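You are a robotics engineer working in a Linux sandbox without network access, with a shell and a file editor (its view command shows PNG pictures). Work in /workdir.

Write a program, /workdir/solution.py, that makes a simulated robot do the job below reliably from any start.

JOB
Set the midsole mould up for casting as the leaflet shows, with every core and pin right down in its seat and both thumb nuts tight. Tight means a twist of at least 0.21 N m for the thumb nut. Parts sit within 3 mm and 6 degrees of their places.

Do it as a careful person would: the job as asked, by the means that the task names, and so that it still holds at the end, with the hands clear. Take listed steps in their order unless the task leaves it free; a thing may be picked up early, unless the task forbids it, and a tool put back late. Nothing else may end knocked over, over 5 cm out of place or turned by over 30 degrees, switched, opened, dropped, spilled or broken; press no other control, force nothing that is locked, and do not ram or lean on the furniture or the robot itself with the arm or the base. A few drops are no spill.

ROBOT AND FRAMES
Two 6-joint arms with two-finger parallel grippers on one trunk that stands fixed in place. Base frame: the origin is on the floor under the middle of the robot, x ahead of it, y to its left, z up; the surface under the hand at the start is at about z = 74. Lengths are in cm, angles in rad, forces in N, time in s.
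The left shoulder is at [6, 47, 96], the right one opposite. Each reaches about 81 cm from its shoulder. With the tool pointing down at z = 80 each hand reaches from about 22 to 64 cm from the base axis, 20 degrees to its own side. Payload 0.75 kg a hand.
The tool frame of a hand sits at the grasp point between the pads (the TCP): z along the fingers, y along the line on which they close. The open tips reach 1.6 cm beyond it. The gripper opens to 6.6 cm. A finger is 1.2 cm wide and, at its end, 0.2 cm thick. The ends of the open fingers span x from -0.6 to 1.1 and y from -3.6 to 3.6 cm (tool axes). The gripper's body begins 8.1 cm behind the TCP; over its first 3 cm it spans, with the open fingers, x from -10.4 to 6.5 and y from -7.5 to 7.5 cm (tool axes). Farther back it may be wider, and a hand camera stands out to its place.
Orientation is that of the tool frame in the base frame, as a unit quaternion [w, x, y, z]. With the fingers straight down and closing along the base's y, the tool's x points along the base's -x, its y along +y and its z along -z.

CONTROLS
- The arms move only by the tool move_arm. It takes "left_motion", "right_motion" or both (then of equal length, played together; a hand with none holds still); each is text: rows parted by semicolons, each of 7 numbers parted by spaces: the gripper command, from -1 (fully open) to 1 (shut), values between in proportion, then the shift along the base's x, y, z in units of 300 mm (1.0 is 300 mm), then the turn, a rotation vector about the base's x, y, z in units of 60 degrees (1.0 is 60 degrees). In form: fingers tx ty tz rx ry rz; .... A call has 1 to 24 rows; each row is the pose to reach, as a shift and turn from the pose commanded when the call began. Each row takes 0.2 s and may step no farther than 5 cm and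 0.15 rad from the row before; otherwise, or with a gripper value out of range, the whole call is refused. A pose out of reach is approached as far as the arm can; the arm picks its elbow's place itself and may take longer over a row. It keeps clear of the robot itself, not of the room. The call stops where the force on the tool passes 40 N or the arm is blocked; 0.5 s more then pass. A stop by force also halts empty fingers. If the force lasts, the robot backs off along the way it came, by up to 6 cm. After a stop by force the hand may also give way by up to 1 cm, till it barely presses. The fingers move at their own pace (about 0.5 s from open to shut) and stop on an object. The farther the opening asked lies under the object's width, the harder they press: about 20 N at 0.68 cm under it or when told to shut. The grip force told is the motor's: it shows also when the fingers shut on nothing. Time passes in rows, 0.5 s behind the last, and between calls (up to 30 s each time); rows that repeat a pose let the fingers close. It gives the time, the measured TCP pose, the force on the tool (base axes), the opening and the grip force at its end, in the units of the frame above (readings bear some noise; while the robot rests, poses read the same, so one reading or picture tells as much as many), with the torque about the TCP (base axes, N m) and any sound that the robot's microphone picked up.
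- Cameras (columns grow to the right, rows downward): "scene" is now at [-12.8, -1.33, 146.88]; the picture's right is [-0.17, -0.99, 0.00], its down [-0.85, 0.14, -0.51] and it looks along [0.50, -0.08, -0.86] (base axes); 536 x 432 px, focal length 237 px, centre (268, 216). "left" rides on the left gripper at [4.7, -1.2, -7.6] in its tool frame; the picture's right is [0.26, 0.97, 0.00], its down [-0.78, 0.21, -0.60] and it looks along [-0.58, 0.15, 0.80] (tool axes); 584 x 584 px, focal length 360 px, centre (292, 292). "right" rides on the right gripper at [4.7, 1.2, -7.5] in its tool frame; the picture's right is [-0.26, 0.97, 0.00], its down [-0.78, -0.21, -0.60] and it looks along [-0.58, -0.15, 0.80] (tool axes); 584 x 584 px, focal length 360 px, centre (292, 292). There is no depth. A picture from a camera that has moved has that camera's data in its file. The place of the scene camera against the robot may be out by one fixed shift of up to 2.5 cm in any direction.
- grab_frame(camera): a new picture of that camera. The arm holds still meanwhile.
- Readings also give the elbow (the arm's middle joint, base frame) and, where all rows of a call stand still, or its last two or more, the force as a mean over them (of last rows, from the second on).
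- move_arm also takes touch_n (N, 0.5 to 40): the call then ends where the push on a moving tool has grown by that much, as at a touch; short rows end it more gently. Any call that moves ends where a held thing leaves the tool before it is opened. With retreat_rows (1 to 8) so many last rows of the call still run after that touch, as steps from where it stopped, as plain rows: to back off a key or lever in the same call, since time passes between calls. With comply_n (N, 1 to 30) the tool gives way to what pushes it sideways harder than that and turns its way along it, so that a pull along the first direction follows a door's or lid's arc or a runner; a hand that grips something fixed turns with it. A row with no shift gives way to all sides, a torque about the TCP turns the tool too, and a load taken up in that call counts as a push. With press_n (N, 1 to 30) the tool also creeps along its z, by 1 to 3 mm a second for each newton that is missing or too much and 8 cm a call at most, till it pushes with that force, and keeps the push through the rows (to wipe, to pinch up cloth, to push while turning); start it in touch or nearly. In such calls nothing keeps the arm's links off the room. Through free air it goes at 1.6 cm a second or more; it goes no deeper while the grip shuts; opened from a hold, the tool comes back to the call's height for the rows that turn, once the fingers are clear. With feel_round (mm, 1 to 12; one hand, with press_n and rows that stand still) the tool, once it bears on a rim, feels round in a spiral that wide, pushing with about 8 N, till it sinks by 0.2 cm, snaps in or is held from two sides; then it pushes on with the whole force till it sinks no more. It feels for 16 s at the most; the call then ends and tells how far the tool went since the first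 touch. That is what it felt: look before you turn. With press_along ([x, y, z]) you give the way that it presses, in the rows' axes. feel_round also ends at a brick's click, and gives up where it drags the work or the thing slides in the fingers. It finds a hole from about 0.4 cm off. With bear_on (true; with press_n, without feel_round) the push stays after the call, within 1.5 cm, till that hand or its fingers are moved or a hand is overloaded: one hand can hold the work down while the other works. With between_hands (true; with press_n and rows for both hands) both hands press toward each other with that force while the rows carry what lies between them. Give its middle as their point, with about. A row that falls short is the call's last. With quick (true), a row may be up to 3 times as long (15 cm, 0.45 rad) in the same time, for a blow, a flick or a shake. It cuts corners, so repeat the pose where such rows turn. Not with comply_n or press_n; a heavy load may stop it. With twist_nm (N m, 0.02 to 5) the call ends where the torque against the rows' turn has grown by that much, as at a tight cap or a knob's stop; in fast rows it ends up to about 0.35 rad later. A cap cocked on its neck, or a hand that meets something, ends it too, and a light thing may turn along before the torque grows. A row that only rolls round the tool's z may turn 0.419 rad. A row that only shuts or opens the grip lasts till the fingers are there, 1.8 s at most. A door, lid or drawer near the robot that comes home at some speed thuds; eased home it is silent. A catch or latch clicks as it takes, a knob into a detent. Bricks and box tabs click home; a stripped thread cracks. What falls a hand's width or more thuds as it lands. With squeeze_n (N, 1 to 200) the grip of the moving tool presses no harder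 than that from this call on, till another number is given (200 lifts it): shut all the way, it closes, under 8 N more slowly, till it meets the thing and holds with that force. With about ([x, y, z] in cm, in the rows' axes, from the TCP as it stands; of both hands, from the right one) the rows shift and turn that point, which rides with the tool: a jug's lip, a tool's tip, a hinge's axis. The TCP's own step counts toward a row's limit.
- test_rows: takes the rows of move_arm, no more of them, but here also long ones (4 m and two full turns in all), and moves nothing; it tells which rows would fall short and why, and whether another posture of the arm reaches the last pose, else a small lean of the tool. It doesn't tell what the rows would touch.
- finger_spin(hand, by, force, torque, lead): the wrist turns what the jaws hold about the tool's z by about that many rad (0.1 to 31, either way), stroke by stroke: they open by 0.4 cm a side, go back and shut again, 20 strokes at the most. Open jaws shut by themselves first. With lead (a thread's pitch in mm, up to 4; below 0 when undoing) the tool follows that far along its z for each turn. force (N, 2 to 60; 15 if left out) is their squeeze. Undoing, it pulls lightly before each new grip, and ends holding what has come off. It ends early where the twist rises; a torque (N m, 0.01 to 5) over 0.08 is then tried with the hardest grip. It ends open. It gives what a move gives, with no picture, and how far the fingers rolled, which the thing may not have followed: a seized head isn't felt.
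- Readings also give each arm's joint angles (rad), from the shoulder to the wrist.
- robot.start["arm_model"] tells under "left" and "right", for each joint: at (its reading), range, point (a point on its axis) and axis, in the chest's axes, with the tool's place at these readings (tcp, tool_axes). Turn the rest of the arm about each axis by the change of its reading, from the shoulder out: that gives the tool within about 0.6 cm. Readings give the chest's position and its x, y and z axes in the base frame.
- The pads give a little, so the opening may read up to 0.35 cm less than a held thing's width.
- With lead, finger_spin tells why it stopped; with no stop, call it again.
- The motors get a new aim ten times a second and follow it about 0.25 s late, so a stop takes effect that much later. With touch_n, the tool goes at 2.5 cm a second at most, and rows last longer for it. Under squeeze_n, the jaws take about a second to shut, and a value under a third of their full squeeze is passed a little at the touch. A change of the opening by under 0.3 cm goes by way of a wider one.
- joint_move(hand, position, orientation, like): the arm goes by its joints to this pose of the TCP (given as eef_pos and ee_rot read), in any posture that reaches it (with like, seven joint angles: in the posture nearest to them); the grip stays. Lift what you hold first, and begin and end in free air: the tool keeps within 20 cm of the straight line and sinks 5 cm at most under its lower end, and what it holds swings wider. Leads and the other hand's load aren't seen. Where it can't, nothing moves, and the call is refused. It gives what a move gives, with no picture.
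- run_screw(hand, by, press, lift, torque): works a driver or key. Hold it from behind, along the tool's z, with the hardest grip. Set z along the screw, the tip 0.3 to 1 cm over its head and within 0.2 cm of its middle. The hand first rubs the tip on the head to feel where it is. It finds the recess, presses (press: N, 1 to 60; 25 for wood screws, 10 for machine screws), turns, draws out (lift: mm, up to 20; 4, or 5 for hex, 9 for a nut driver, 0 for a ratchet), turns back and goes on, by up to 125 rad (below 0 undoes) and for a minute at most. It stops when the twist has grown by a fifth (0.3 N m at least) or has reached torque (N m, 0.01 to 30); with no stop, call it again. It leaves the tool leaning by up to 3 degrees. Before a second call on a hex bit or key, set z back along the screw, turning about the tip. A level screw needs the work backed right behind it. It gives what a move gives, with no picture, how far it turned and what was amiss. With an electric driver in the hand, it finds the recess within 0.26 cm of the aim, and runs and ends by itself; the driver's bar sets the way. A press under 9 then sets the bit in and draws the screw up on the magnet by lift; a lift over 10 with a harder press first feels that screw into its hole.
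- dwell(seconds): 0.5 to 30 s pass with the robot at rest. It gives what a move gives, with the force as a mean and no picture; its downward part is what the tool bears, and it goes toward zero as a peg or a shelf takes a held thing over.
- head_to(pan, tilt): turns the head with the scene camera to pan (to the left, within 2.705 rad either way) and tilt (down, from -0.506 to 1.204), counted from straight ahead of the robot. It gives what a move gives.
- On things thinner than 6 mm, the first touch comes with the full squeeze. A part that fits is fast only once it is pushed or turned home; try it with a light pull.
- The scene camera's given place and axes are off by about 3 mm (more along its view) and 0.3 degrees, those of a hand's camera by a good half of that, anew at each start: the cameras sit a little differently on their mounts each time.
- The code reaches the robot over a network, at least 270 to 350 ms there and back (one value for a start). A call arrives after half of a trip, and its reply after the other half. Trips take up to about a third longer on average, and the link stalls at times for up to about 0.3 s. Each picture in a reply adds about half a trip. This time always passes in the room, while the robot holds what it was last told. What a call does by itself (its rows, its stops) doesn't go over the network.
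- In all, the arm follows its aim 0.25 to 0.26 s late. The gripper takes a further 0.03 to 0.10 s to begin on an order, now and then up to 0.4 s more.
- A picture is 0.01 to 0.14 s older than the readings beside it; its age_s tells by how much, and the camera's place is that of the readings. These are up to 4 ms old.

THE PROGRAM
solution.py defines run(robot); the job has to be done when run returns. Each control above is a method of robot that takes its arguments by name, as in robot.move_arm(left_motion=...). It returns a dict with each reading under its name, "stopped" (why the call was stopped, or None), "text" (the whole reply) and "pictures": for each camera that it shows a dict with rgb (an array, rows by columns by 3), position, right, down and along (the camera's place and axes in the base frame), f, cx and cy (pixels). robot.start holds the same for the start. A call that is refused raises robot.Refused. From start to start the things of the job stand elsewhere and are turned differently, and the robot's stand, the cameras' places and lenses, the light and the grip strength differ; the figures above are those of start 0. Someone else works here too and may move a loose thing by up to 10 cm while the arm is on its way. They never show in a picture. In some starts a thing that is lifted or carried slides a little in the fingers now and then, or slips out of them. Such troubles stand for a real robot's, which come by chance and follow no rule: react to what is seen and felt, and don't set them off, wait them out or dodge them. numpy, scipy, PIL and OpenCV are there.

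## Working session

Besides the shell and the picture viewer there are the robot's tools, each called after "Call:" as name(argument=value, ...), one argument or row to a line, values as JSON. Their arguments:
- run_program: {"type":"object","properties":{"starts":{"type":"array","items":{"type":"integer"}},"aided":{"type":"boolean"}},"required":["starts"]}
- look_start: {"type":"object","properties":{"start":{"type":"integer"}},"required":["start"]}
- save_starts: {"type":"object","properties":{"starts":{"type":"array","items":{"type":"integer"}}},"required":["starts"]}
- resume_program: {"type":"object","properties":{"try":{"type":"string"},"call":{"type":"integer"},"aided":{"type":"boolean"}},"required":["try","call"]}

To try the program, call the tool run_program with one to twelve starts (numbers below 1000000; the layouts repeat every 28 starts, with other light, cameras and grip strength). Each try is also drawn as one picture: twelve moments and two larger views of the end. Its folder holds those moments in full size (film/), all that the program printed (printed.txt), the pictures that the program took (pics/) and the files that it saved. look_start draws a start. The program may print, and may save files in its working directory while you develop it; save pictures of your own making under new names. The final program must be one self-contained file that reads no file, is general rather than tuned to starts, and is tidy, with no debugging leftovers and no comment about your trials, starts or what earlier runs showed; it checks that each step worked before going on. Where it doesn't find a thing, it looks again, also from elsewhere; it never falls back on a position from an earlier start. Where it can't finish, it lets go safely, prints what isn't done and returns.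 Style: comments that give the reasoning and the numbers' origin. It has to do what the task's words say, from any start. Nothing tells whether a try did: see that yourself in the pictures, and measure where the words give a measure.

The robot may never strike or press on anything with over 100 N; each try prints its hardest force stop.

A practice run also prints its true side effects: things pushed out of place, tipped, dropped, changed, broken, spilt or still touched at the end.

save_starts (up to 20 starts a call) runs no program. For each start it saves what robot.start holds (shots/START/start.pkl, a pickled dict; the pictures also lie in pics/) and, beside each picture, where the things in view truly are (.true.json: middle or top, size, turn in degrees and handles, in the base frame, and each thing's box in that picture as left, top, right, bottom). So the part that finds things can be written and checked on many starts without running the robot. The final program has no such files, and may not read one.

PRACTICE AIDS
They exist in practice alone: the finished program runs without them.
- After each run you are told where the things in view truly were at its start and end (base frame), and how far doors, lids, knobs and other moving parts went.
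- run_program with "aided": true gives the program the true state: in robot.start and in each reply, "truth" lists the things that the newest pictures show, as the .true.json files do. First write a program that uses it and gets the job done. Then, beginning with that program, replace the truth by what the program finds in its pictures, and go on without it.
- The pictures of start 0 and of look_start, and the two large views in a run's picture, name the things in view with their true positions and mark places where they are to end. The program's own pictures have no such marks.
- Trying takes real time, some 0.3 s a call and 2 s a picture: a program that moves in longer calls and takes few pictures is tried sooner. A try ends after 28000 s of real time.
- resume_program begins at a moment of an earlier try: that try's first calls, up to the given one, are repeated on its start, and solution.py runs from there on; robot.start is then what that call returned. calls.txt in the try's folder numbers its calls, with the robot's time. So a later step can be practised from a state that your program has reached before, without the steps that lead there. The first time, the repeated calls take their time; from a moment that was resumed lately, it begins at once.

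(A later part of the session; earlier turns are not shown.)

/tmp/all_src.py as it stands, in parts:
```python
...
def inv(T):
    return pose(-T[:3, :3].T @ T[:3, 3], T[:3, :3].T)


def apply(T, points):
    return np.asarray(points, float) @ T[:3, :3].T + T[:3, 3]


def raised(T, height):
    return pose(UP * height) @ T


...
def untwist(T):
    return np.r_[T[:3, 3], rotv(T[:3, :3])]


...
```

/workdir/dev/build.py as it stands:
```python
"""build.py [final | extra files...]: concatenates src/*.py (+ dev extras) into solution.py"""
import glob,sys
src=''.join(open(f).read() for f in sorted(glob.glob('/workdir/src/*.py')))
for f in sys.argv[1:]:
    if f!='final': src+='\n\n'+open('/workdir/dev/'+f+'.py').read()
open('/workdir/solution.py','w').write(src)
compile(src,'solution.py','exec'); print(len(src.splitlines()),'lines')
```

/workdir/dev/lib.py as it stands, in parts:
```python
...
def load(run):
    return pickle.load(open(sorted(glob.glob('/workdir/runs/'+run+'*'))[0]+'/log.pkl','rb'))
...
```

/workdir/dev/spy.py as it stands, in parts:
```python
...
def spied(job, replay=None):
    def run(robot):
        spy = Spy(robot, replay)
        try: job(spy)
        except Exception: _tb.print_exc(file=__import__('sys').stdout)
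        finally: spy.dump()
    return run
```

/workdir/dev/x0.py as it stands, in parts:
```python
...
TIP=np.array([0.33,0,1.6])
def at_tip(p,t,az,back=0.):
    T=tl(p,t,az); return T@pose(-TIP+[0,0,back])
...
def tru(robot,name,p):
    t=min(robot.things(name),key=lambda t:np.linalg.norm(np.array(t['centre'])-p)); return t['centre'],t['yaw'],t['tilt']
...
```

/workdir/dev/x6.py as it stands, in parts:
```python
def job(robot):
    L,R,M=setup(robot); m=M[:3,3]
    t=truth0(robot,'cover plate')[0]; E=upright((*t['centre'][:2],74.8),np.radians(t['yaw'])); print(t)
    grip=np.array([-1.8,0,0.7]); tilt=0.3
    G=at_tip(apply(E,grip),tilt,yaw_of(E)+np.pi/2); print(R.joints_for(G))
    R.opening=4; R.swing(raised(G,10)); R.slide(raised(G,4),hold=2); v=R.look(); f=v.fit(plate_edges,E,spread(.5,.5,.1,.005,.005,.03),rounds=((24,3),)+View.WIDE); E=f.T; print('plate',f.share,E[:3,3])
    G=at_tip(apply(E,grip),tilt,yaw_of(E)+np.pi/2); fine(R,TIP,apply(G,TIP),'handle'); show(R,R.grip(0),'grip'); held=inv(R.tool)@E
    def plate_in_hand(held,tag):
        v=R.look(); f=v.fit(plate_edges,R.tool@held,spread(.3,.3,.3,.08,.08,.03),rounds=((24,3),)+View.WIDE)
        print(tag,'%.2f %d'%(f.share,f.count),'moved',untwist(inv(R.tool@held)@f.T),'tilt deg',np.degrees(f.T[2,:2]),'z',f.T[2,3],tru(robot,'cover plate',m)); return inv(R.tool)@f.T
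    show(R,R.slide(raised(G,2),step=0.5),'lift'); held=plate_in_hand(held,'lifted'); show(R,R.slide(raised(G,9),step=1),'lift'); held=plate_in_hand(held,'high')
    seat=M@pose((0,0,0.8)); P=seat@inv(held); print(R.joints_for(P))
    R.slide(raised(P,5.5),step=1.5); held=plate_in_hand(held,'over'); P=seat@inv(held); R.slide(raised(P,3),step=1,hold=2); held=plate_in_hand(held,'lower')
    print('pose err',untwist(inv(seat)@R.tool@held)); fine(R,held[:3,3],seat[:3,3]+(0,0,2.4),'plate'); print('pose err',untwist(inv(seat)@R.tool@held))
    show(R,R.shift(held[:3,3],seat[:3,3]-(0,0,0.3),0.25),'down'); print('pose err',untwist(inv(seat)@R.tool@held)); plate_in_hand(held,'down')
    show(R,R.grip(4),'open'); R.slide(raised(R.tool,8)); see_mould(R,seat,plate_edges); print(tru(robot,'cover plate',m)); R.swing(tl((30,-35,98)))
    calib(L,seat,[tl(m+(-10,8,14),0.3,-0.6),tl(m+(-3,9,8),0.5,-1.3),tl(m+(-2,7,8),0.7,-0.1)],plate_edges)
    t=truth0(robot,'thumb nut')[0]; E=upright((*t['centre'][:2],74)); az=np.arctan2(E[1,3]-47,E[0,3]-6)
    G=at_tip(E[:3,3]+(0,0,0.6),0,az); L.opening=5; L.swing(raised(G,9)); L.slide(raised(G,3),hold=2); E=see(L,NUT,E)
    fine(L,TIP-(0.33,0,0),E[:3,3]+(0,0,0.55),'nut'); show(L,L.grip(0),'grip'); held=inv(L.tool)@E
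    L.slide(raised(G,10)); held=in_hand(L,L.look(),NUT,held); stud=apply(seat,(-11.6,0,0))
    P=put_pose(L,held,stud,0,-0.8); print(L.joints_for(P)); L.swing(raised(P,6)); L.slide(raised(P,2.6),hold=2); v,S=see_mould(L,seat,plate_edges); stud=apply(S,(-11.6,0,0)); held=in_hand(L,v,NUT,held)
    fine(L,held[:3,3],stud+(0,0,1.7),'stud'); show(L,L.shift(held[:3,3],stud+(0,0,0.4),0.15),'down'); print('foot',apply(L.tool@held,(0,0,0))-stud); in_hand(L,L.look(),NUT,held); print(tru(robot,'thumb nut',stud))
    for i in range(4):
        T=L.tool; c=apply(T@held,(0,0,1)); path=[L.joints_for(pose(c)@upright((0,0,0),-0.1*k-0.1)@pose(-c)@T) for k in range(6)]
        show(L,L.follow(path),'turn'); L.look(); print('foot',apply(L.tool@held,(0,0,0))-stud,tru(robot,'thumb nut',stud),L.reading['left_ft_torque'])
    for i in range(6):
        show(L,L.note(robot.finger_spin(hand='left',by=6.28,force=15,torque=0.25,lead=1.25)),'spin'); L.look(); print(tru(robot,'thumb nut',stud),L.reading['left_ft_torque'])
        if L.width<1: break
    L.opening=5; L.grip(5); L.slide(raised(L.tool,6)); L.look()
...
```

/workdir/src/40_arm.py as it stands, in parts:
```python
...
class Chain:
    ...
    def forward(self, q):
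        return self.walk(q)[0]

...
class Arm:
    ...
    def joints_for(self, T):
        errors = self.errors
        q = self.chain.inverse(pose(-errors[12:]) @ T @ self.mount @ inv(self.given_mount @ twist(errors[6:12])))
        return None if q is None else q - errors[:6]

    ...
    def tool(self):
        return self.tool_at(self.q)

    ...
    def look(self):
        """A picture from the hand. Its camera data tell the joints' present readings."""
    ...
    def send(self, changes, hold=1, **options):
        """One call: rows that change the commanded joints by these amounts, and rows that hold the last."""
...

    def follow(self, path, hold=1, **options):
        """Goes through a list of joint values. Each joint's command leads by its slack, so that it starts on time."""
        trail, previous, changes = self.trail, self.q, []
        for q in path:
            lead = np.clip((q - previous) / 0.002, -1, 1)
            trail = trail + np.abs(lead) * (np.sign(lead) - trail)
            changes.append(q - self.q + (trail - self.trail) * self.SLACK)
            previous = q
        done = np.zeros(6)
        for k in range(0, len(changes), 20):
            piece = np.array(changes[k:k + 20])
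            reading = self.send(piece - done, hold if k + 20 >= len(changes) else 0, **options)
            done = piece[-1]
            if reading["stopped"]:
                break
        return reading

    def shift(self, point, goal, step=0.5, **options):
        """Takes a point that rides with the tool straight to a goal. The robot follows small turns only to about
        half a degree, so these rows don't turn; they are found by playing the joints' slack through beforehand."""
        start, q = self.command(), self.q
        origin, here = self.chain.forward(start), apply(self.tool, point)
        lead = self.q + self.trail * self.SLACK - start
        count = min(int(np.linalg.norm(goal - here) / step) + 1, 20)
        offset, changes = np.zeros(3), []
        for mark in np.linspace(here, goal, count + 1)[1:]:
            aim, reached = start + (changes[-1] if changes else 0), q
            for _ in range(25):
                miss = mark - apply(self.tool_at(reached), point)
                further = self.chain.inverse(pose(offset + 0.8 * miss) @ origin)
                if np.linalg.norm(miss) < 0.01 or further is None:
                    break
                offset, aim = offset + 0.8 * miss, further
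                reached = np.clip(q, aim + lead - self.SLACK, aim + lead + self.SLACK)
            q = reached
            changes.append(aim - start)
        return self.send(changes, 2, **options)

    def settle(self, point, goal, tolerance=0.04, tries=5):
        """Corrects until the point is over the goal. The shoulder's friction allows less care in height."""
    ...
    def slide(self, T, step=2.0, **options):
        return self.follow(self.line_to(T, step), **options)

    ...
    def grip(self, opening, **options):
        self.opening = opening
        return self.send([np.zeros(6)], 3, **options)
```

```bash
cd /workdir; python3 - <<'E'
s=open('dev/x6.py').read()
s=s[:s.index("    for i in range(4):\n        T=L.tool; c=")]
s+='''    c=stud.copy(); total=0; z=0.77; tilt=0.45
    def at(az,z): return at_tip(c+(0,0,z+0.62),tilt,az)
    hi,lo=0.1,-1.7
    for i in range(30):
        L.grip(4.0)
        if i==0: L.slide(raised(L.tool,2)); L.slide(raised(at(hi,z),2)); L.slide(at(hi,z),step=1)
        else: L.follow([L.joints_for(at(a,z)) for a in np.linspace(az,hi,int((hi-az)/0.12)+2)[1:]])
        e0=apply(L.tool,TIP)-apply(at(hi,z),TIP); L.settle(TIP,apply(at(hi,z),TIP),0.1,2); e1=apply(L.tool,TIP)-apply(at(hi,z),TIP)
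        L.grip(0); e2=apply(L.tool,TIP)-apply(at(hi,z),TIP); a0=np.arctan2(-L.tool[0,1],L.tool[1,1]); t0=L.reading['left_ft_torque'][2]
        o=L.follow([L.joints_for(at(a,z)) for a in np.linspace(hi,lo,16)[1:]],twist_nm=0.25)
        az=np.arctan2(-L.tool[0,1],L.tool[1,1]); total+=a0-az; z=max(0,0.77-total/2/np.pi*0.125)
        if i%3==0 or o['stopped']: L.look()
        print(i,'turn %.2f total %.1f'%(a0-az,total),(e0*10).round(1),(e1*10).round(1),(e2*10).round(1),((apply(L.tool,TIP)-apply(at(hi,z),TIP))*10).round(1),'w',L.width,'F',L.force,'T',t0,L.reading['left_ft_torque'],(o['stopped'] or '')[:40],tru(robot,'thumb nut',stud),[l for l in o['text'].split('\\n') if 'sound' in l or 'heard' in l])
        if o['stopped']:
            stops=locals().get('stops',0)+1
            if stops>=3: break
    L.grip(4.5); L.slide(raised(L.tool,6)); L.look()
run=spied(job,('017',60))
'''
open('dev/x7.py','w').write(s)
E
python3 dev/build.py spy x0 x7
```

```text
995 lines
```

Call:
resume_program(
  try="017_start20",
  call=60,
  aided=true,
)

```text
start 20: the program ran to its end; ended at 129 s after 8 calls; force stops 0; side effects: md nut0 is still touched; picture: runs/018_start20/film.png
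truly, at the start (base frame, cm): core pin middle [46.2, -28.4, 76.0], turned -90.0 degrees; core pin middle [41.8, -32.2, 76.0], turned -90.0 degrees; core pin middle [41.8, -36.0, 76.0], turned -90.0 degrees; sprue bush middle [41.7, -50.7, 75.1], turned -112.0 degrees; guide pin middle [41.8, -43.6, 77.0], turned -90.0 degrees; guide pin middle [46.2, -43.6, 77.0], turned -90.0 degrees; heel core middle [30.5, -27.5, 75.1], turned -63.0 degrees; ball core middle [29.2, -33.3, 75.1], turned -169.0 degrees; arch core middle [33.6, -38.4, 74.6], turned -91.0 degrees; cover plate middle [29.2, -0.3, 75.6], turned -86.0 degrees; thumb nut middle [49.8, 15.8, 74.7], turned 45.0 degrees; thumb nut middle [55.6, 15.4, 74.7], turned 91.0 degrees; leaflet middle [65.6, -10.0, 87.3], turned -96.0 degrees
truly, at the end (base frame, cm): core pin middle [39.5, -24.0, 74.6], turned 43.0 degrees; core pin middle [41.8, -32.2, 76.0], turned -90.0 degrees; core pin middle [46.2, -32.2, 76.0], turned -90.0 degrees; core pin middle [41.8, -36.0, 76.0], turned -90.0 degrees; core pin middle [46.2, -36.0, 76.0], turned -90.0 degrees; sprue bush middle [41.7, -50.7, 75.1], turned -112.0 degrees; guide pin middle [46.2, -39.8, 77.0], turned -90.0 degrees; guide pin middle [41.8, -43.6, 77.0], turned -90.0 degrees; guide pin middle [46.2, -43.6, 77.0], turned -90.0 degrees; heel core middle [30.5, -27.5, 75.1], turned -63.0 degrees; ball core middle [29.2, -33.3, 75.1], turned -169.0 degrees; arch core middle [33.6, -38.4, 74.6], turned -91.0 degrees; cover plate middle [43.6, -6.9, 79.4], turned -90.0 degrees; thumb nut middle [43.5, 4.6, 80.1], turned 27.0 degrees; thumb nut middle [55.6, 15.4, 74.7], turned 91.0 degrees; leaflet middle [65.6, -10.0, 87.3], turned -96.0 degrees
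0)
lower 0.90 110 moved [ 0.001  0.001 -0.002  0.001 -0.     0.   ] tilt deg [ 0.018 -0.215] z 81.61710045315168 ([43.3, -7.1, 82.4], -90.0, 0)
pose err [ 0.114 -0.221  3.017 -0.004 -0.    -0.006]
  fine plate [-0.1  1.1  2.1] [0.3 1.2 1. ] [-0.3 -1.4 -0.3] [-0.3 -1.  -2. ] [-0.1 -0.5 -1.6]
pose err [ 0.054 -0.008  2.235 -0.01  -0.014 -0.005]
down | None | tip [43.71 -5.13 79.24] F [-0.2 -0.3 -0.2] w 1.36 30.3 t 57.5 []
pose err [-0.084  0.098  0.044 -0.006 -0.007 -0.001]
down 0.94 115 moved [-0.     0.013 -0.011  0.005  0.    -0.   ] tilt deg [ 0.347 -0.043] z 78.63932508524188 ([43.6, -6.9, 79.5], -90.0, 0)
open | None | tip [43.79 -5.01 79.21] F [ 3.5  3.1 -0.1] w 3.95 0.1 t 59.9 []
  mould 0.97 262 [-0.065  0.045 -0.043]
([43.6, -6.9, 79.4], -90.0, 0)
mount True
calib 295 0.93
calib 326 0.89
calib 158 0.89
  see thumb nut  0.95 82 [49.935 15.564 74.043] yaw 0.0 ([49.8, 15.8, 74.7], 45.0, 0)
  fine nut [ 0.2 -0.1 -2.3] [-0.1 -0.1  0.6]
grip | None | tip [49.58 15.62 74.71] F [-3.   1.6 -0.3] w 2.69 29.5 t 90.8 []
  in hand  0.95 67 foot moved [-0.28 -0.14 -0.14] lean 1.0 true 1
[-0.864  0.962  0.873  0.064  1.346 -0.041]
  mould 0.73 84 [0.02  0.034 0.008]
  in hand  0.71 50 foot moved [ 0.01 -0.01  0.01] lean 0.3 true 1
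  fine stud [ 0.2  1.  -0.6] [ 0.4  0.5 -0.2] [ 0.7  0.  -0. ] [-0.7  1.9 -0. ] [ 1.9 -2.5 -1.8]
down | None | tip [43.09  4.91 79.92] F [ 8.6 -9.1  4.8] w 2.69 29.5 t 110.8 []
foot [-0.039 -0.089  0.77 ]
  in hand  0.92 67 foot moved [-0.01 -0.   -0.  ] lean 0.8 true 0
([43.5, 4.6, 80.1], 24.0, 0)
Traceback (most recent call last):
  File "solution.py", line 883, in run
    try: job(spy)
         ~~~^^^^^
  File "solution.py", line 987, in job
    o=L.follow([L.joints_for(at(a,z)) for a in np.linspace(hi,lo,16)[1:]],twist_nm=0.25)
  File "solution.py", line 770, in follow
    reading = self.send(piece - done, hold if k + 20 >= len(changes) else 0, **options)
  File "solution.py", line 757, in send
    return self.note(self.robot.move_arm(**{self.side + "_motion": text}, **options), changes[-1])
                     ~~~~~~~~~~~~~~~~~~~^^^^^^^^^^^^^^^^^^^^^^^^^^^^^^^^^^^^^^^^^^^^
  File "solution.py", line 870, in call
    out = getattr(s.robot, name)(**kw); s.n += 1; s.keep(name, kw, out)
Refused: row 1 steps farther than a row can; nothing moved
```

```bash
cd /workdir; python3 - <<'E'
s=open('src/40_arm.py').read()
old=s[s.index("    def follow(self"):s.index("    def shift(self")]
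new='''    def follow(self, path, hold=1, **options):
        """Goes through a list of joint values. Each joint's command leads by its slack, so that it starts on time."""
        trail, previous, changes = self.trail, self.q, [np.zeros(6)]
        for q in path:
            lead = np.clip((q - previous) / 0.002, -1, 1)
            trail = trail + np.abs(lead) * (np.sign(lead) - trail)
            change = q - self.q + (trail - self.trail) * self.SLACK
            step = untwist(inv(self.chain.forward(self.q + changes[-1])) @ self.chain.forward(self.q + change))
            # A row may step 5 cm and 0.15 rad.
            count = int(max(np.linalg.norm(step[:3]) / 4.5, np.linalg.norm(step[3:]) / 0.14)) + 1
            changes += list(np.linspace(changes[-1], change, count + 1)[1:])
            previous = q
        for k in range(1, len(changes), 20):
            reading = self.send(changes[k:k + 20] - changes[k - 1], hold if k + 20 >= len(changes) else 0, **options)
            if reading["stopped"]:
                break
        return reading

'''
s=s.replace(old,new)
open('src/40_arm.py','w').write(s)
s=open('dev/x7.py').read()
s=s.replace("    c=stud.copy();","    print('=====')\n    c=stud.copy();")
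s=s.replace("def job(robot):\n","_print=print\ndef job(robot):\n    globals()['print']=lambda *a,**k: _print(*a,**k) if robot.n>=robot.upto else None\n")
open('dev/x7.py','w').write(s)
E
python3 dev/build.py spy x0 x7
```

```text
999 lines
```

Call:
resume_program(
  try="017_start20",
  call=60,
  aided=true,
)

```text
start 20: the program ran to its end; ended at 531 s after 172 calls; force stops 0; side effects: none; picture: runs/019_start20/film.png
truly, at the start (base frame, cm): core pin middle [46.2, -28.4, 76.0], turned -90.0 degrees; core pin middle [41.8, -32.2, 76.0], turned -90.0 degrees; core pin middle [41.8, -36.0, 76.0], turned -90.0 degrees; sprue bush middle [41.7, -50.7, 75.1], turned -112.0 degrees; guide pin middle [41.8, -43.6, 77.0], turned -90.0 degrees; guide pin middle [46.2, -43.6, 77.0], turned -90.0 degrees; heel core middle [30.5, -27.5, 75.1], turned -63.0 degrees; ball core middle [29.2, -33.3, 75.1], turned -169.0 degrees; arch core middle [33.6, -38.4, 74.6], turned -91.0 degrees; cover plate middle [29.2, -0.3, 75.6], turned -86.0 degrees; thumb nut middle [49.8, 15.8, 74.7], turned 45.0 degrees; thumb nut middle [55.6, 15.4, 74.7], turned 91.0 degrees; leaflet middle [65.6, -10.0, 87.3], turned -96.0 degrees
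truly, at the end (base frame, cm): core pin middle [39.5, -24.0, 74.6], turned 43.0 degrees; core pin middle [41.8, -32.2, 76.0], turned -90.0 degrees; core pin middle [46.2, -32.2, 76.0], turned -90.0 degrees; core pin middle [41.8, -36.0, 76.0], turned -90.0 degrees; core pin middle [46.2, -36.0, 76.0], turned -90.0 degrees; sprue bush middle [41.7, -50.7, 75.1], turned -112.0 degrees; guide pin middle [46.2, -39.8, 77.0], turned -90.0 degrees; guide pin middle [41.8, -43.6, 77.0], turned -90.0 degrees; guide pin middle [46.2, -43.6, 77.0], turned -90.0 degrees; heel core middle [30.5, -27.5, 75.1], turned -63.0 degrees; ball core middle [29.2, -33.3, 75.1], turned -169.0 degrees; arch core middle [33.6, -38.4, 74.6], turned -91.0 degrees; cover plate middle [43.6, -7.1, 79.4], turned -90.0 degrees; thumb nut middle [43.5, 4.6, 79.3], turned -98.0 degrees; thumb nut middle [55.6, 15.4, 74.7], turned 91.0 degrees; leaflet middle [65.6, -10.0, 87.3], turned -96.0 degrees
, -0.17, 0.08]  ([43.5, 4.6, 79.7], -137.0, 0) []
13 turn 1.84 total 25.6 [-3.5 -1.6 -7.1] [-0.8  0.2 -1.7] [-1.3 -0.9 -1.7] [ 0.8  0.2 -1.2] w 2.69 F [-5.7  3.9  4.4] T 0.0 [-0.07, -0.39, 0.04]  ([43.5, 4.6, 79.7], 107.0, 0) []
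14 turn 1.84 total 27.5 [-4.8 -4.5 -6.9] [-1.2 -0.1 -1.3] [-1.1 -0.9 -1. ] [ 0.2 -2.7 -0.5] w 2.69 F [-3.   0.6  1.5] T -0.16 [-0.11, -0.51, 0.07]  ([43.5, 4.6, 79.6], 13.0, 0) []
15 turn 1.83 total 29.3 [-2.9 -2.4 -6.9] [1.8 0.2 0.4] [ 1.8 -0.4  0.6] [-0.4 -1.2  0.6] w 2.69 F [-4.1  4.9  7. ] T -0.08 [0.14, -0.25, 0.05]  ([43.5, 4.6, 79.6], -77.0, 0) []
16 turn 1.82 total 31.1 [-5.  -2.3 -6.2] [-0.8 -0.3 -2.2] [-0.8 -0.6 -2.3] [ 0.8 -0.1 -3. ] w 2.69 F [-3.7  3.   6.9] T 0.1 [-0.06, -0.3, 0.13]  ([43.5, 4.6, 79.6], -166.0, 0) []
17 turn 1.81 total 32.9 [-4.8 -4.  -6.3] [-0.1  1.3 -0.9] [-0.5 -0.8 -0.2] [ 0.6 -1.4 -0.7] w 2.69 F [-4.6  4.5  8.9] T -0.01 [0.0, -0.35, 0.05]  ([43.5, 4.6, 79.5], 103.0, 0) []
18 turn 1.81 total 34.7 [-3.7 -4.  -5.6] [-0.2  1.5 -2.4] [-0.4 -0.7 -2.3] [-0.4  1.  -2.1] w 2.69 F [-4.9  3.2  4.7] T 0.03 [-0.12, -0.31, 0.07]  ([43.5, 4.6, 79.5], 14.0, 0) []
19 turn 1.82 total 36.6 [-2.9 -4.1 -5.4] [ 0.  -0.1 -0.6] [ 0.1 -0.7 -0.5] [ 0.7 -1.6 -0.5] w 2.69 F [-3.9  3.3  8.2] T 0.01 [-0.02, -0.32, 0.09]  ([43.5, 4.6, 79.5], -77.0, 0) []
20 turn 1.83 total 38.4 [-4.9 -3.6 -5.4] [-0.1  3.5 -4.9] [-1.  -0.6 -4. ] [ 1.1 -0.5 -3.5] w 2.69 F [-6.7  5.8  5.6] T -0.09 [-0.08, -0.54, 0.1]  ([43.5, 4.6, 79.4], -167.0, 0) []
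21 turn 1.82 total 40.2 [-3.3 -4.  -4.7] [-1.2 -0.1 -2.8] [-1.1 -0.9 -2.9] [-0.7 -0.7 -2.8] w 2.87 F [-3.3  2.5  5.4] T -0.08 [-0.08, -0.17, 0.08]  ([43.5, 4.6, 79.4], 91.0, 0) []
22 turn 1.78 total 42.0 [-0.5 -3.2 -4.7] [-2.4  3.9 -4.3] [-5.9 -1.2 -3.1] [ 1.   2.1 -3.5] w 2.69 F [-6.2  3.9  6.5] T -0.06 [0.06, -0.28, 0.08]  ([43.5, 4.6, 79.4], -29.0, 0) []
23 turn 1.43 total 43.4 [ 1.8  2.9 -3.4] [-0.7  1.8 -3. ] [-1.6 -0.6 -2.3] [-0.6 -0.9 -2.6] w 2.73 F [-0.4  0.3  5.3] T -0.13 [0.14, 0.02, -0.06] stopped in row 14 (left hand): the torqu ([43.5, 4.6, 79.3], -96.0, 0) []
24 turn 0.67 total 44.1 [-4.5 -5.4 -3.9] [ 0.7  2.3 -1.8] [ 0.7 -0.5 -1.4] [-4.   1.1 -1.5] w 2.69 F [-3.2  4.  -0.4] T 0.09 [-0.13, -0.02, -0.15] stopped in row 8 (left hand): the torque ([43.5, 4.6, 79.3], -98.0, 0) []
25 turn 0.01 total 44.1 [-3.5 -5.2 -4.1] [ 6.   5.6 -0.5] [5.5 0.2 1.2] [6.8 0.2 1.4] w 2.76 F [-0.7  1.8  0.4] T 0.08 [-0.01, -0.14, -0.06] stopped in row 3 (left hand): the torque ([43.5, 4.6, 79.3], -98.0, 0) []
```

```bash
cd /workdir; cut -c1-260 runs/019_start20/printed.txt | head -18; python3 - <<'E'
exec(open('/workdir/dev/lib.py').read())
L=load('019')
print(len(L))
for i,e in enumerate(L[-24:]):
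    o=e['out']; print(len(L)-24+i,e['name'],o.get('left_ft_torque'),o.get('left_ft_force'),o.get('left_joint angles'),o.get('left_width'),(o.get('stopped') or '')[:150])
T=L[-1]['out']['truth']; print(type(T), T.keys() if isinstance(T,dict) else '', [t for t in (T['things'] if isinstance(T,dict) else T) if 'nut' in t['name']])
E
ls runs/019_start20; tail -3 runs/019_start20/calls.txt
```

```text
  in hand  0.92 67 foot moved [-0.01 -0.   -0.  ] lean 0.8 true 0
([43.5, 4.6, 80.1], 24.0, 0)
=====
0 turn 1.81 total 1.8 [ -2.9   5.1 -11.3] [-0.5 -1.6 -1.5] [-0.1 -0.5 -0.8] [-0.8 -0.6  2.3] w 2.69 F [-3.8  1.7 -1.2] T -0.12 [-0.09, -0.22, 0.08]  ([43.5, 4.7, 80.3], -76.0, 4) []
1 turn 1.83 total 3.6 [ -2.7  -2.4 -11.5] [ 0.5 -0.8 -0.1] [ 0.8 -0.6 -0.1] [ 0.3 -1.2  0.9] w 2.69 F [-3.5  2.1  0.3] T 0.01 [-0.16, -0.42, 0.14]  ([43.5, 4.6, 80.1], -166.0, 0) []
2 turn 1.82 total 5.5 [ -3.6  -3.  -11.3] [ 0.1  0.8 -0.9] [-0.1 -0.7 -0.1] [ 0.5 -1.   0.7] w 2.69 F [-3.4  4.8  0. ] T -0.13 [-0.04, -0.39, 0.07]  ([43.5, 4.6, 80.0], 104.0, 0) []
3 turn 1.84 total 7.3 [ -4.3  -1.6 -10.8] [-0.7 -0.6 -0.6] [-0.7 -0.8 -0.5] [-0.6 -0.1  0.1] w 2.69 F [-5.1  5.   0.4] T -0.1 [0.03, -0.5, 0.06]  ([43.5, 4.6, 80.0], 13.0, 0) []
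4 turn 1.83 total 9.1 [ -2.9  -0.8 -10.4] [-0.3 -1.2  0.1] [-0.3 -0.5  0.4] [ 0.5 -2.1  1.5] w 2.87 F [-2.5  0.6  1. ] T -0.15 [-0.01, -0.27, 0.06]  ([43.5, 4.6, 80.0], -90.0, 0) []
5 turn 1.84 total 11.0 [ -2.7  -2.9 -10. ] [ 1.9 -0.9  1. ] [ 2.3 -0.4  0.9] [ 0.2 -3.   1.4] w 2.69 F [-2.2  1.   0.7] T -0.1 [-0.04, -0.44, 0.11]  ([43.5, 4.6, 79.9], 150.0, 0) []
6 turn 1.83 total 12.8 [-2.3 -0.8 -9.8] [-0.3 -2.1  1. ] [-0.1 -0.6  1.2] [-0.6 -0.9  1.2] w 2.69 F [-3.3  2.9  3.9] T -0.11 [-0.09, -0.35, 0.11]  ([43.5, 4.6, 79.9], 59.0, 0) []
7 turn 1.83 total 14.6 [-4.8 -3.2 -9.5] [ 0.3 -0.4 -0.3] [ 0.3 -0.6 -0.2] [ 0.5 -1.8  0.4] w 2.69 F [-3.5  2.5  3.5] T -0.02 [-0.03, -0.37, 0.1]  ([43.5, 4.6, 79.9], -32.0, 0) []
8 turn 1.83 total 16.5 [-5.1 -0.7 -9.2] [ 1.5 -2.6  0.8] [ 2.  -0.5  0.2] [ 0.6 -2.8  0.7] w 2.69 F [-4.1  4.1  8.1] T -0.01 [0.0, -0.39, 0.08]  ([43.5, 4.6, 79.8], -120.0, 0) []
9 turn 1.83 total 18.3 [-6.4 -1.8 -9.1] [ 0.5  0.7 -2.9] [ 0.2 -0.5 -2.9] [-0.8 -1.6 -2.8] w 2.69 F [-4.6  2.5  3.6] T -0.13 [0.0, -0.37, 0.09]  ([43.5, 4.6, 79.8], 149.0, 0) []
10 turn 1.83 total 20.1 [-4.1 -0.7 -8.4] [-0.8 -0.4 -0.9] [-0.6 -0.6 -0.9] [ 0.7 -0.9 -0.5] w 2.69 F [-5.4  5.5  5.7] T 0.03 [-0.14, -0.3, 0.12]  ([43.5, 4.6, 79.8], 58.0, 0) []
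11 turn 1.84 total 22.0 [-4.8 -1.9 -8.1] [-2.1 -0.7 -1.7] [-2.  -0.7 -1.6] [ 0.9 -1.2 -1.5] w 2.69 F [-5.3  3.5  2.4] T -0.08 [-0.02, -0.43, 0.06]  ([43.5, 4.6, 79.7], -33.0, 0) []
12 turn 1.83 total 23.8 [-3.3 -2.9 -7.6] [ 0.2 -1.9  1. ] [ 0.5 -0.6  0.9] [-0.9 -2.3  1.2] w 2.9 F [-6.   5.4  9.2] T -0.1 [-0.05, -0.17, 0.08]  ([43.5, 4.6, 79.7], -137.0, 0) []
13 turn 1.84 total 25.6 [-3.5 -1.6 -7.1] [-0.8  0.2 -1.7] [-1.3 -0.9 -1.7] [ 0.8  0.2 -1.2] w 2.69 F [-5.7  3.9  4.4] T 0.0 [-0.07, -0.39, 0.04]  ([43.5, 4.6, 79.7], 107.0, 0) []
14 turn 1.84 total 27.5 [-4.8 -4.5 -6.9] [-1.2 -0.1 -1.3] [-1.1 -0.9 -1. ] [ 0.2 -2.7 -0.5] w 2.69 F [-3.   0.6  1.5] T -0.16 [-0.11, -0.51, 0.07]  ([43.5, 4.6, 79.6], 13.0, 0) []
233
209 move_arm [-0.1, -0.19, 0.09] [-5.8, 4.0, 6.1] [0.719, 0.775, 0.0, 1.321, 0.457, 0.873, -1.312] 3.95 
210 move_arm [-0.2, 0.03, -0.14] [-4.0, 5.9, 2.9] [1.0, 0.822, 0.0, 1.227, -0.552, 0.983, 1.339] 3.99 
211 move_arm [-0.12, -0.03, -0.13] [-3.4, 6.3, 1.1] [1.0, 0.824, 0.0, 1.222, -0.553, 0.991, 1.342] 3.99 
212 move_arm [-0.09, -0.09, -0.11] [-3.8, 6.2, 0.7] [1.007, 0.826, 0.0, 1.215, -0.553, 1.002, 1.344] 3.99 
213 move_arm [-0.3, -0.17, -0.13] [-2.4, 5.4, -0.3] [1.011, 0.827, 0.0, 1.211, -0.552, 1.0, 1.354] 2.69 
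214 move_arm [0.14, 0.02, -0.06] [-0.4, 0.3, 5.3] [0.77, 0.721, 0.0, 1.421, 0.353, 0.696, -0.833] 2.73 stopped in row 14 (left hand): the torque grew by the amount asked; the commanded pose is now the measured one
215 grab_frame None None None None 
216 move_arm [0.08, 0.15, -0.03] [3.7, -2.6, 0.4] [0.771, 0.719, 0.0, 1.422, 0.34, 0.689, -0.817] 4.03 
217 move_arm [-0.24, 0.02, -0.09] [-5.4, 6.3, 5.9] [1.021, 0.82, 0.0, 1.236, -0.569, 0.963, 1.367] 3.99 
218 move_arm [-0.15, 0.0, -0.05] [3.8, -6.8, -2.4] [1.009, 0.815, 0.0, 1.243, -0.564, 0.974, 1.346] 4.03 
219 move_arm [-0.16, 0.05, -0.03] [-3.0, 5.1, 0.2] [1.005, 0.815, 0.0, 1.236, -0.562, 0.977, 1.349] 4.03 
220 move_arm [-0.01, 0.01, 0.09] [0.8, -1.2, 1.9] [1.007, 0.815, 0.0, 1.234, -0.562, 0.969, 1.354] 2.83 
221 move_arm [-0.13, -0.02, -0.15] [-3.2, 4.0, -0.4] [0.913, 0.675, 0.0, 1.503, -0.302, 0.572, 0.506] 2.69 stopped in row 8 (left hand): the torque grew by the amount asked; the commanded pose is now the measured one
222 grab_frame None None None None 
223 move_arm [-0.14, -0.05, -0.07] [-3.3, 4.4, 1.1] [0.915, 0.675, 0.0, 1.494, -0.309, 0.579, 0.518] 3.99 
224 move_arm [-0.24, -0.04, -0.14] [-5.3, 6.6, 7.2] [1.018, 0.819, 0.0, 1.237, -0.567, 0.958, 1.361] 3.99 
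225 move_arm [-0.15, -0.09, -0.09] [2.9, -7.0, -0.6] [1.009, 0.819, 0.0, 1.234, -0.553, 0.972, 1.339] 3.99 
226 move_arm [-0.14, -0.08, -0.11] [-1.9, 2.5, -1.7] [0.991, 0.819, 0.0, 1.222, -0.548, 0.988, 1.321] 3.99 
227 move_arm [-0.18, -0.08, 0.08] [3.3, -3.7, -0.6] [0.997, 0.819, 0.0, 1.216, -0.548, 0.979, 1.339] 2.76 
228 move_arm [-0.01, -0.14, -0.06] [-0.7, 1.8, 0.4] [0.993, 0.806, 0.0, 1.239, -0.553, 0.949, 1.339] 2.76 stopped in row 3 (left hand): the torque grew by the amount asked; the commanded pose is now the measured one
229 grab_frame None None None None 
230 move_arm [-0.18, 0.01, -0.04] [-0.1, 2.4, 0.3] [0.993, 0.808, 0.0, 1.237, -0.553, 0.955, 1.34] 4.44 
231 move_arm [-0.11, -0.08, -0.07] [-0.2, -0.5, -3.6] [0.997, 0.733, 0.0, 1.196, -0.524, 1.086, 1.276] 4.44 
232 grab_frame None None None None 
<class 'list'>  [{'name': 'thumb nut', 'centre': [43.5, 4.6, 79.3], 'size': [3.0, 3.0, 1.5], 'yaw': -98.0, 'tilt': 0, 'foot_top_z': [78.6, 80.1]}, {'name': 'thumb nut', 'centre': [55.6, 15.4, 74.7], 'size': [3.0, 3.0, 1.5], 'yaw': 91.0, 'tilt': 0, 'foot_top_z': [74.0, 75.5]}]
calls.txt
film
film.png
log.pkl
pics
printed.txt
solution.py
230 528.6 s move_arm
231 530.5 s move_arm
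232 530.8 s grab_frame
```

```bash
cd /workdir; python3 - <<'E'
s=open('dev/x7.py').read()
s=s[:s.index("    L.grip(4.5); L.slide")]
s+='''    for tilt,dz in ((0.45,0.0),(0.0,-0.2)):
        z=dz; L.grip(4.0); L.slide(raised(L.tool,1.5)); L.slide(raised(at(-0.2,z),1.5)); L.slide(at(-0.2,z),step=1); L.settle(TIP,apply(at(-0.2,z),TIP),0.1,3); L.grip(0)
        q=L.joints_for(at(-0.2,z))
        for a in np.arange(-0.3,-1.5,-0.08):
            q1=L.joints_for(at(a,z)); o=L.send([q1-q],2); q=q1
            print('%.2f %.2f'%(a,np.arctan2(-L.tool[0,1],L.tool[1,1])),L.width,o['left_gripper_force'],L.reading['left_ft_torque'],L.force,((apply(L.tool,TIP)-apply(at(hi,z),TIP))*10).round(1),[l for l in o['text'].split('\\n') if not l.startswith(('left','right','chest','head','t:'))])
        L.look(); print(tru(robot,'thumb nut',stud))
    L.grip(4.5); L.slide(raised(L.tool,6)); L.look()
run=spied(job,('019',229))
'''
open('dev/x8.py','w').write(s)
E
python3 dev/build.py spy x0 x8
```

```text
1006 lines
```

Call:
resume_program(
  try="019_start20",
  call=229,
  aided=true,
)

```text
start 20: the program ran to its end; ended at 600 s after 46 calls; force stops 0; side effects: none; picture: runs/020_start20/film.png
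truly, at the start (base frame, cm): core pin middle [46.2, -28.4, 76.0], turned -90.0 degrees; core pin middle [41.8, -32.2, 76.0], turned -90.0 degrees; core pin middle [41.8, -36.0, 76.0], turned -90.0 degrees; sprue bush middle [41.7, -50.7, 75.1], turned -112.0 degrees; guide pin middle [41.8, -43.6, 77.0], turned -90.0 degrees; guide pin middle [46.2, -43.6, 77.0], turned -90.0 degrees; heel core middle [30.5, -27.5, 75.1], turned -63.0 degrees; ball core middle [29.2, -33.3, 75.1], turned -169.0 degrees; arch core middle [33.6, -38.4, 74.6], turned -91.0 degrees; cover plate middle [29.2, -0.3, 75.6], turned -86.0 degrees; thumb nut middle [49.8, 15.8, 74.7], turned 45.0 degrees; thumb nut middle [55.6, 15.4, 74.7], turned 91.0 degrees; leaflet middle [65.6, -10.0, 87.3], turned -96.0 degrees
truly, at the end (base frame, cm): core pin middle [39.5, -24.0, 74.6], turned 43.0 degrees; core pin middle [46.2, -28.4, 76.0], turned -90.0 degrees; core pin middle [41.8, -32.2, 76.0], turned -90.0 degrees; core pin middle [46.2, -32.2, 76.0], turned -90.0 degrees; core pin middle [41.8, -36.0, 76.0], turned -90.0 degrees; core pin middle [46.2, -36.0, 76.0], turned -90.0 degrees; sprue bush middle [41.7, -50.7, 75.1], turned -112.0 degrees; guide pin middle [46.2, -39.8, 77.0], turned -90.0 degrees; guide pin middle [41.8, -43.6, 77.0], turned -90.0 degrees; guide pin middle [46.2, -43.6, 77.0], turned -90.0 degrees; heel core middle [30.5, -27.5, 75.1], turned -63.0 degrees; ball core middle [29.2, -33.3, 75.1], turned -169.0 degrees; arch core middle [33.6, -38.4, 74.6], turned -91.0 degrees; cover plate middle [43.6, -7.1, 79.4], turned -90.0 degrees; thumb nut middle [43.5, 4.6, 79.3], turned -104.0 degrees; thumb nut middle [55.6, 15.4, 74.7], turned 91.0 degrees
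43.5, 4.6, 79.3], -98.0, 0) []
-0.30 -0.29 2.87 30.3 [0.13, 0.07, 0.04] [-3.1  1.2  7. ] [ 1.6 -1.3 -1.2] []
-0.38 -0.38 2.83 30.1 [0.19, 0.1, -0.05] [-0.6  0.4  6.1] [ 2.7 -1.9 -1.4] []
-0.46 -0.46 2.76 29.8 [0.06, 0.03, -0.13] [ 1.8 -3.1  5.4] [ 3.5 -2.7 -2. ] []
-0.54 -0.53 2.69 29.9 [0.34, 0.0, 0.23] [ 2.9 -5.1  2.5] [ 4.1 -3.4 -2.3] []
-0.62 -0.59 2.69 29.7 [0.24, 0.06, 0.43] [ 5.7 -8.5  0.9] [ 4.7 -3.6 -2.3] []
-0.70 -0.65 2.76 30.3 [0.09, 0.16, 0.48] [ 7.1 -9.6  0.3] [ 4.6 -4.1 -2.4] []
-0.78 -0.74 2.8 30.3 [-0.01, 0.17, 0.41] [  7.9 -11.1   0. ] [ 4.9 -5.  -2.2] []
-0.86 -0.82 2.83 29.9 [0.08, 0.03, 0.44] [ 10.1 -12.5  -0.2] [ 5.  -6.2 -1.8] []
-0.94 -0.90 2.87 29.9 [0.02, -0.11, 0.46] [ 11.8 -16.   -4.4] [ 5.1 -7.3 -1.5] []
-1.02 -0.99 2.87 30.5 [-0.13, -0.09, 0.37] [ 13.1 -17.3  -5.8] [ 5.3 -8.9 -0.6] []
-1.10 -1.09 2.76 30.3 [-0.39, -0.33, 0.18] [ 12.6 -18.1  -9. ] [  4.7 -10.8   0.6] []
-1.18 -1.20 2.76 30.1 [-0.33, -0.11, -0.22] [ 10.8 -14.1  -2.6] [  3.6 -11.2   1.7] []
-1.26 -1.28 2.76 30.2 [-0.34, 0.05, -0.23] [ 5.7 -9.9  0.3] [ 2.5 -9.3  2.3] []
-1.34 -1.35 2.69 30.6 [-0.24, -0.03, -0.06] [ 3.6 -8.  -0.2] [ 1.8 -8.6  2.3] []
-1.42 -1.40 2.69 29.6 [-0.19, -0.18, 0.23] [-0.6 -4.1  0.6] [ 1.7 -7.7  2.4] []
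([43.5, 4.6, 79.3], -102.0, 0)
-0.30 -0.29 2.9 30.2 [0.23, 0.05, 0.13] [ 0.9 -2.5  2.4] [-0.6 -0.8 -0.5] []
-0.38 -0.38 2.87 29.9 [-0.16, -0.1, 0.04] [-5.8  5.4  0. ] [-0.1 -1.2 -0.6] []
-0.46 -0.47 2.8 29.8 [-0.02, -0.18, -0.05] [-6.4  6.4  0. ] [-0.3 -1.2 -0.4] []
-0.54 -0.55 2.73 30.1 [0.14, -0.11, -0.03] [-4.1  4.4  0.3] [-0.3 -1.2 -0.3] []
-0.62 -0.59 2.69 30.0 [0.34, -0.03, 0.31] [ 1.2 -2.8  2.6] [-0.1 -1.3 -0.3] []
-0.70 -0.64 2.69 30.6 [0.1, 0.05, 0.58] [-2.5  0.6 -0.8] [ 0.3 -1.5 -0.3] []
-0.78 -0.72 2.76 29.8 [0.06, -0.29, 0.6] [-2.9  2.1 -0.4] [ 1.3 -2.2 -0. ] []
-0.86 -0.81 2.83 30.5 [0.28, -0.12, 0.55] [ 3.5 -6.3  0.6] [ 2.  -3.2 -0.3] []
-0.94 -0.88 2.87 30.0 [0.07, 0.0, 0.54] [ 5.4 -8.5  0.1] [ 2.4 -4.3 -0. ] []
-1.02 -0.97 2.9 29.1 [0.01, -0.18, 0.48] [ 5.5 -9.5 -0.2] [ 2.7 -5.4 -0.2] []
-1.10 -1.09 2.83 30.3 [-0.2, -0.27, 0.18] [ 3.5 -6.2 -3.6] [ 2.6 -7.5  0.4] []
-1.18 -1.16 2.76 30.1 [-0.06, -0.16, 0.25] [  7.1 -12.6  -1.4] [ 2.6 -8.9  0.4] []
-1.26 -1.24 2.69 30.6 [-0.08, -0.26, 0.28] [  8.6 -11.5  -2. ] [  2.  -10.2   0.5] []
-1.34 -1.36 2.69 30.0 [-0.23, -0.19, 0.01] [  9.6 -12.4   0.6] [ 1.3 -9.7  0.4] []
-1.42 -1.42 2.69 30.1 [-0.12, -0.08, 0.06] [ 11.1 -15.9   1. ] [ 1.2 -8.6  0.4] []
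([43.5, 4.6, 79.3], -104.0, 0)
```

```bash
cd /workdir; cut -c1-200 runs/020_start20/printed.txt
```

```text
25 turn 0.01 total 44.1 [-3.5 -5.2 -4.1] [ 6.   5.6 -0.5] [5.5 0.2 1.2] [6.8 0.2 1.4] w 2.76 F [-0.7  1.8  0.4] T 0.08 [-0.01, -0.14, -0.06] stopped in row 3 (left hand): the torque ([43.5, 4.6, 79.3]
-0.30 -0.29 2.87 30.3 [0.13, 0.07, 0.04] [-3.1  1.2  7. ] [ 1.6 -1.3 -1.2] []
-0.38 -0.38 2.83 30.1 [0.19, 0.1, -0.05] [-0.6  0.4  6.1] [ 2.7 -1.9 -1.4] []
-0.46 -0.46 2.76 29.8 [0.06, 0.03, -0.13] [ 1.8 -3.1  5.4] [ 3.5 -2.7 -2. ] []
-0.54 -0.53 2.69 29.9 [0.34, 0.0, 0.23] [ 2.9 -5.1  2.5] [ 4.1 -3.4 -2.3] []
-0.62 -0.59 2.69 29.7 [0.24, 0.06, 0.43] [ 5.7 -8.5  0.9] [ 4.7 -3.6 -2.3] []
-0.70 -0.65 2.76 30.3 [0.09, 0.16, 0.48] [ 7.1 -9.6  0.3] [ 4.6 -4.1 -2.4] []
-0.78 -0.74 2.8 30.3 [-0.01, 0.17, 0.41] [  7.9 -11.1   0. ] [ 4.9 -5.  -2.2] []
-0.86 -0.82 2.83 29.9 [0.08, 0.03, 0.44] [ 10.1 -12.5  -0.2] [ 5.  -6.2 -1.8] []
-0.94 -0.90 2.87 29.9 [0.02, -0.11, 0.46] [ 11.8 -16.   -4.4] [ 5.1 -7.3 -1.5] []
-1.02 -0.99 2.87 30.5 [-0.13, -0.09, 0.37] [ 13.1 -17.3  -5.8] [ 5.3 -8.9 -0.6] []
-1.10 -1.09 2.76 30.3 [-0.39, -0.33, 0.18] [ 12.6 -18.1  -9. ] [  4.7 -10.8   0.6] []
-1.18 -1.20 2.76 30.1 [-0.33, -0.11, -0.22] [ 10.8 -14.1  -2.6] [  3.6 -11.2   1.7] []
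-1.26 -1.28 2.76 30.2 [-0.34, 0.05, -0.23] [ 5.7 -9.9  0.3] [ 2.5 -9.3  2.3] []
-1.34 -1.35 2.69 30.6 [-0.24, -0.03, -0.06] [ 3.6 -8.  -0.2] [ 1.8 -8.6  2.3] []
-1.42 -1.40 2.69 29.6 [-0.19, -0.18, 0.23] [-0.6 -4.1  0.6] [ 1.7 -7.7  2.4] []
([43.5, 4.6, 79.3], -102.0, 0)
-0.30 -0.29 2.9 30.2 [0.23, 0.05, 0.13] [ 0.9 -2.5  2.4] [-0.6 -0.8 -0.5] []
-0.38 -0.38 2.87 29.9 [-0.16, -0.1, 0.04] [-5.8  5.4  0. ] [-0.1 -1.2 -0.6] []
-0.46 -0.47 2.8 29.8 [-0.02, -0.18, -0.05] [-6.4  6.4  0. ] [-0.3 -1.2 -0.4] []
-0.54 -0.55 2.73 30.1 [0.14, -0.11, -0.03] [-4.1  4.4  0.3] [-0.3 -1.2 -0.3] []
-0.62 -0.59 2.69 30.0 [0.34, -0.03, 0.31] [ 1.2 -2.8  2.6] [-0.1 -1.3 -0.3] []
-0.70 -0.64 2.69 30.6 [0.1, 0.05, 0.58] [-2.5  0.6 -0.8] [ 0.3 -1.5 -0.3] []
-0.78 -0.72 2.76 29.8 [0.06, -0.29, 0.6] [-2.9  2.1 -0.4] [ 1.3 -2.2 -0. ] []
-0.86 -0.81 2.83 30.5 [0.28, -0.12, 0.55] [ 3.5 -6.3  0.6] [ 2.  -3.2 -0.3] []
-0.94 -0.88 2.87 30.0 [0.07, 0.0, 0.54] [ 5.4 -8.5  0.1] [ 2.4 -4.3 -0. ] []
-1.02 -0.97 2.9 29.1 [0.01, -0.18, 0.48] [ 5.5 -9.5 -0.2] [ 2.7 -5.4 -0.2] []
-1.10 -1.09 2.83 30.3 [-0.2, -0.27, 0.18] [ 3.5 -6.2 -3.6] [ 2.6 -7.5  0.4] []
-1.18 -1.16 2.76 30.1 [-0.06, -0.16, 0.25] [  7.1 -12.6  -1.4] [ 2.6 -8.9  0.4] []
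-1.26 -1.24 2.69 30.6 [-0.08, -0.26, 0.28] [  8.6 -11.5  -2. ] [  2.  -10.2   0.5] []
-1.34 -1.36 2.69 30.0 [-0.23, -0.19, 0.01] [  9.6 -12.4   0.6] [ 1.3 -9.7  0.4] []
-1.42 -1.42 2.69 30.1 [-0.12, -0.08, 0.06] [ 11.1 -15.9   1. ] [ 1.2 -8.6  0.4] []
([43.5, 4.6, 79.3], -104.0, 0)
```

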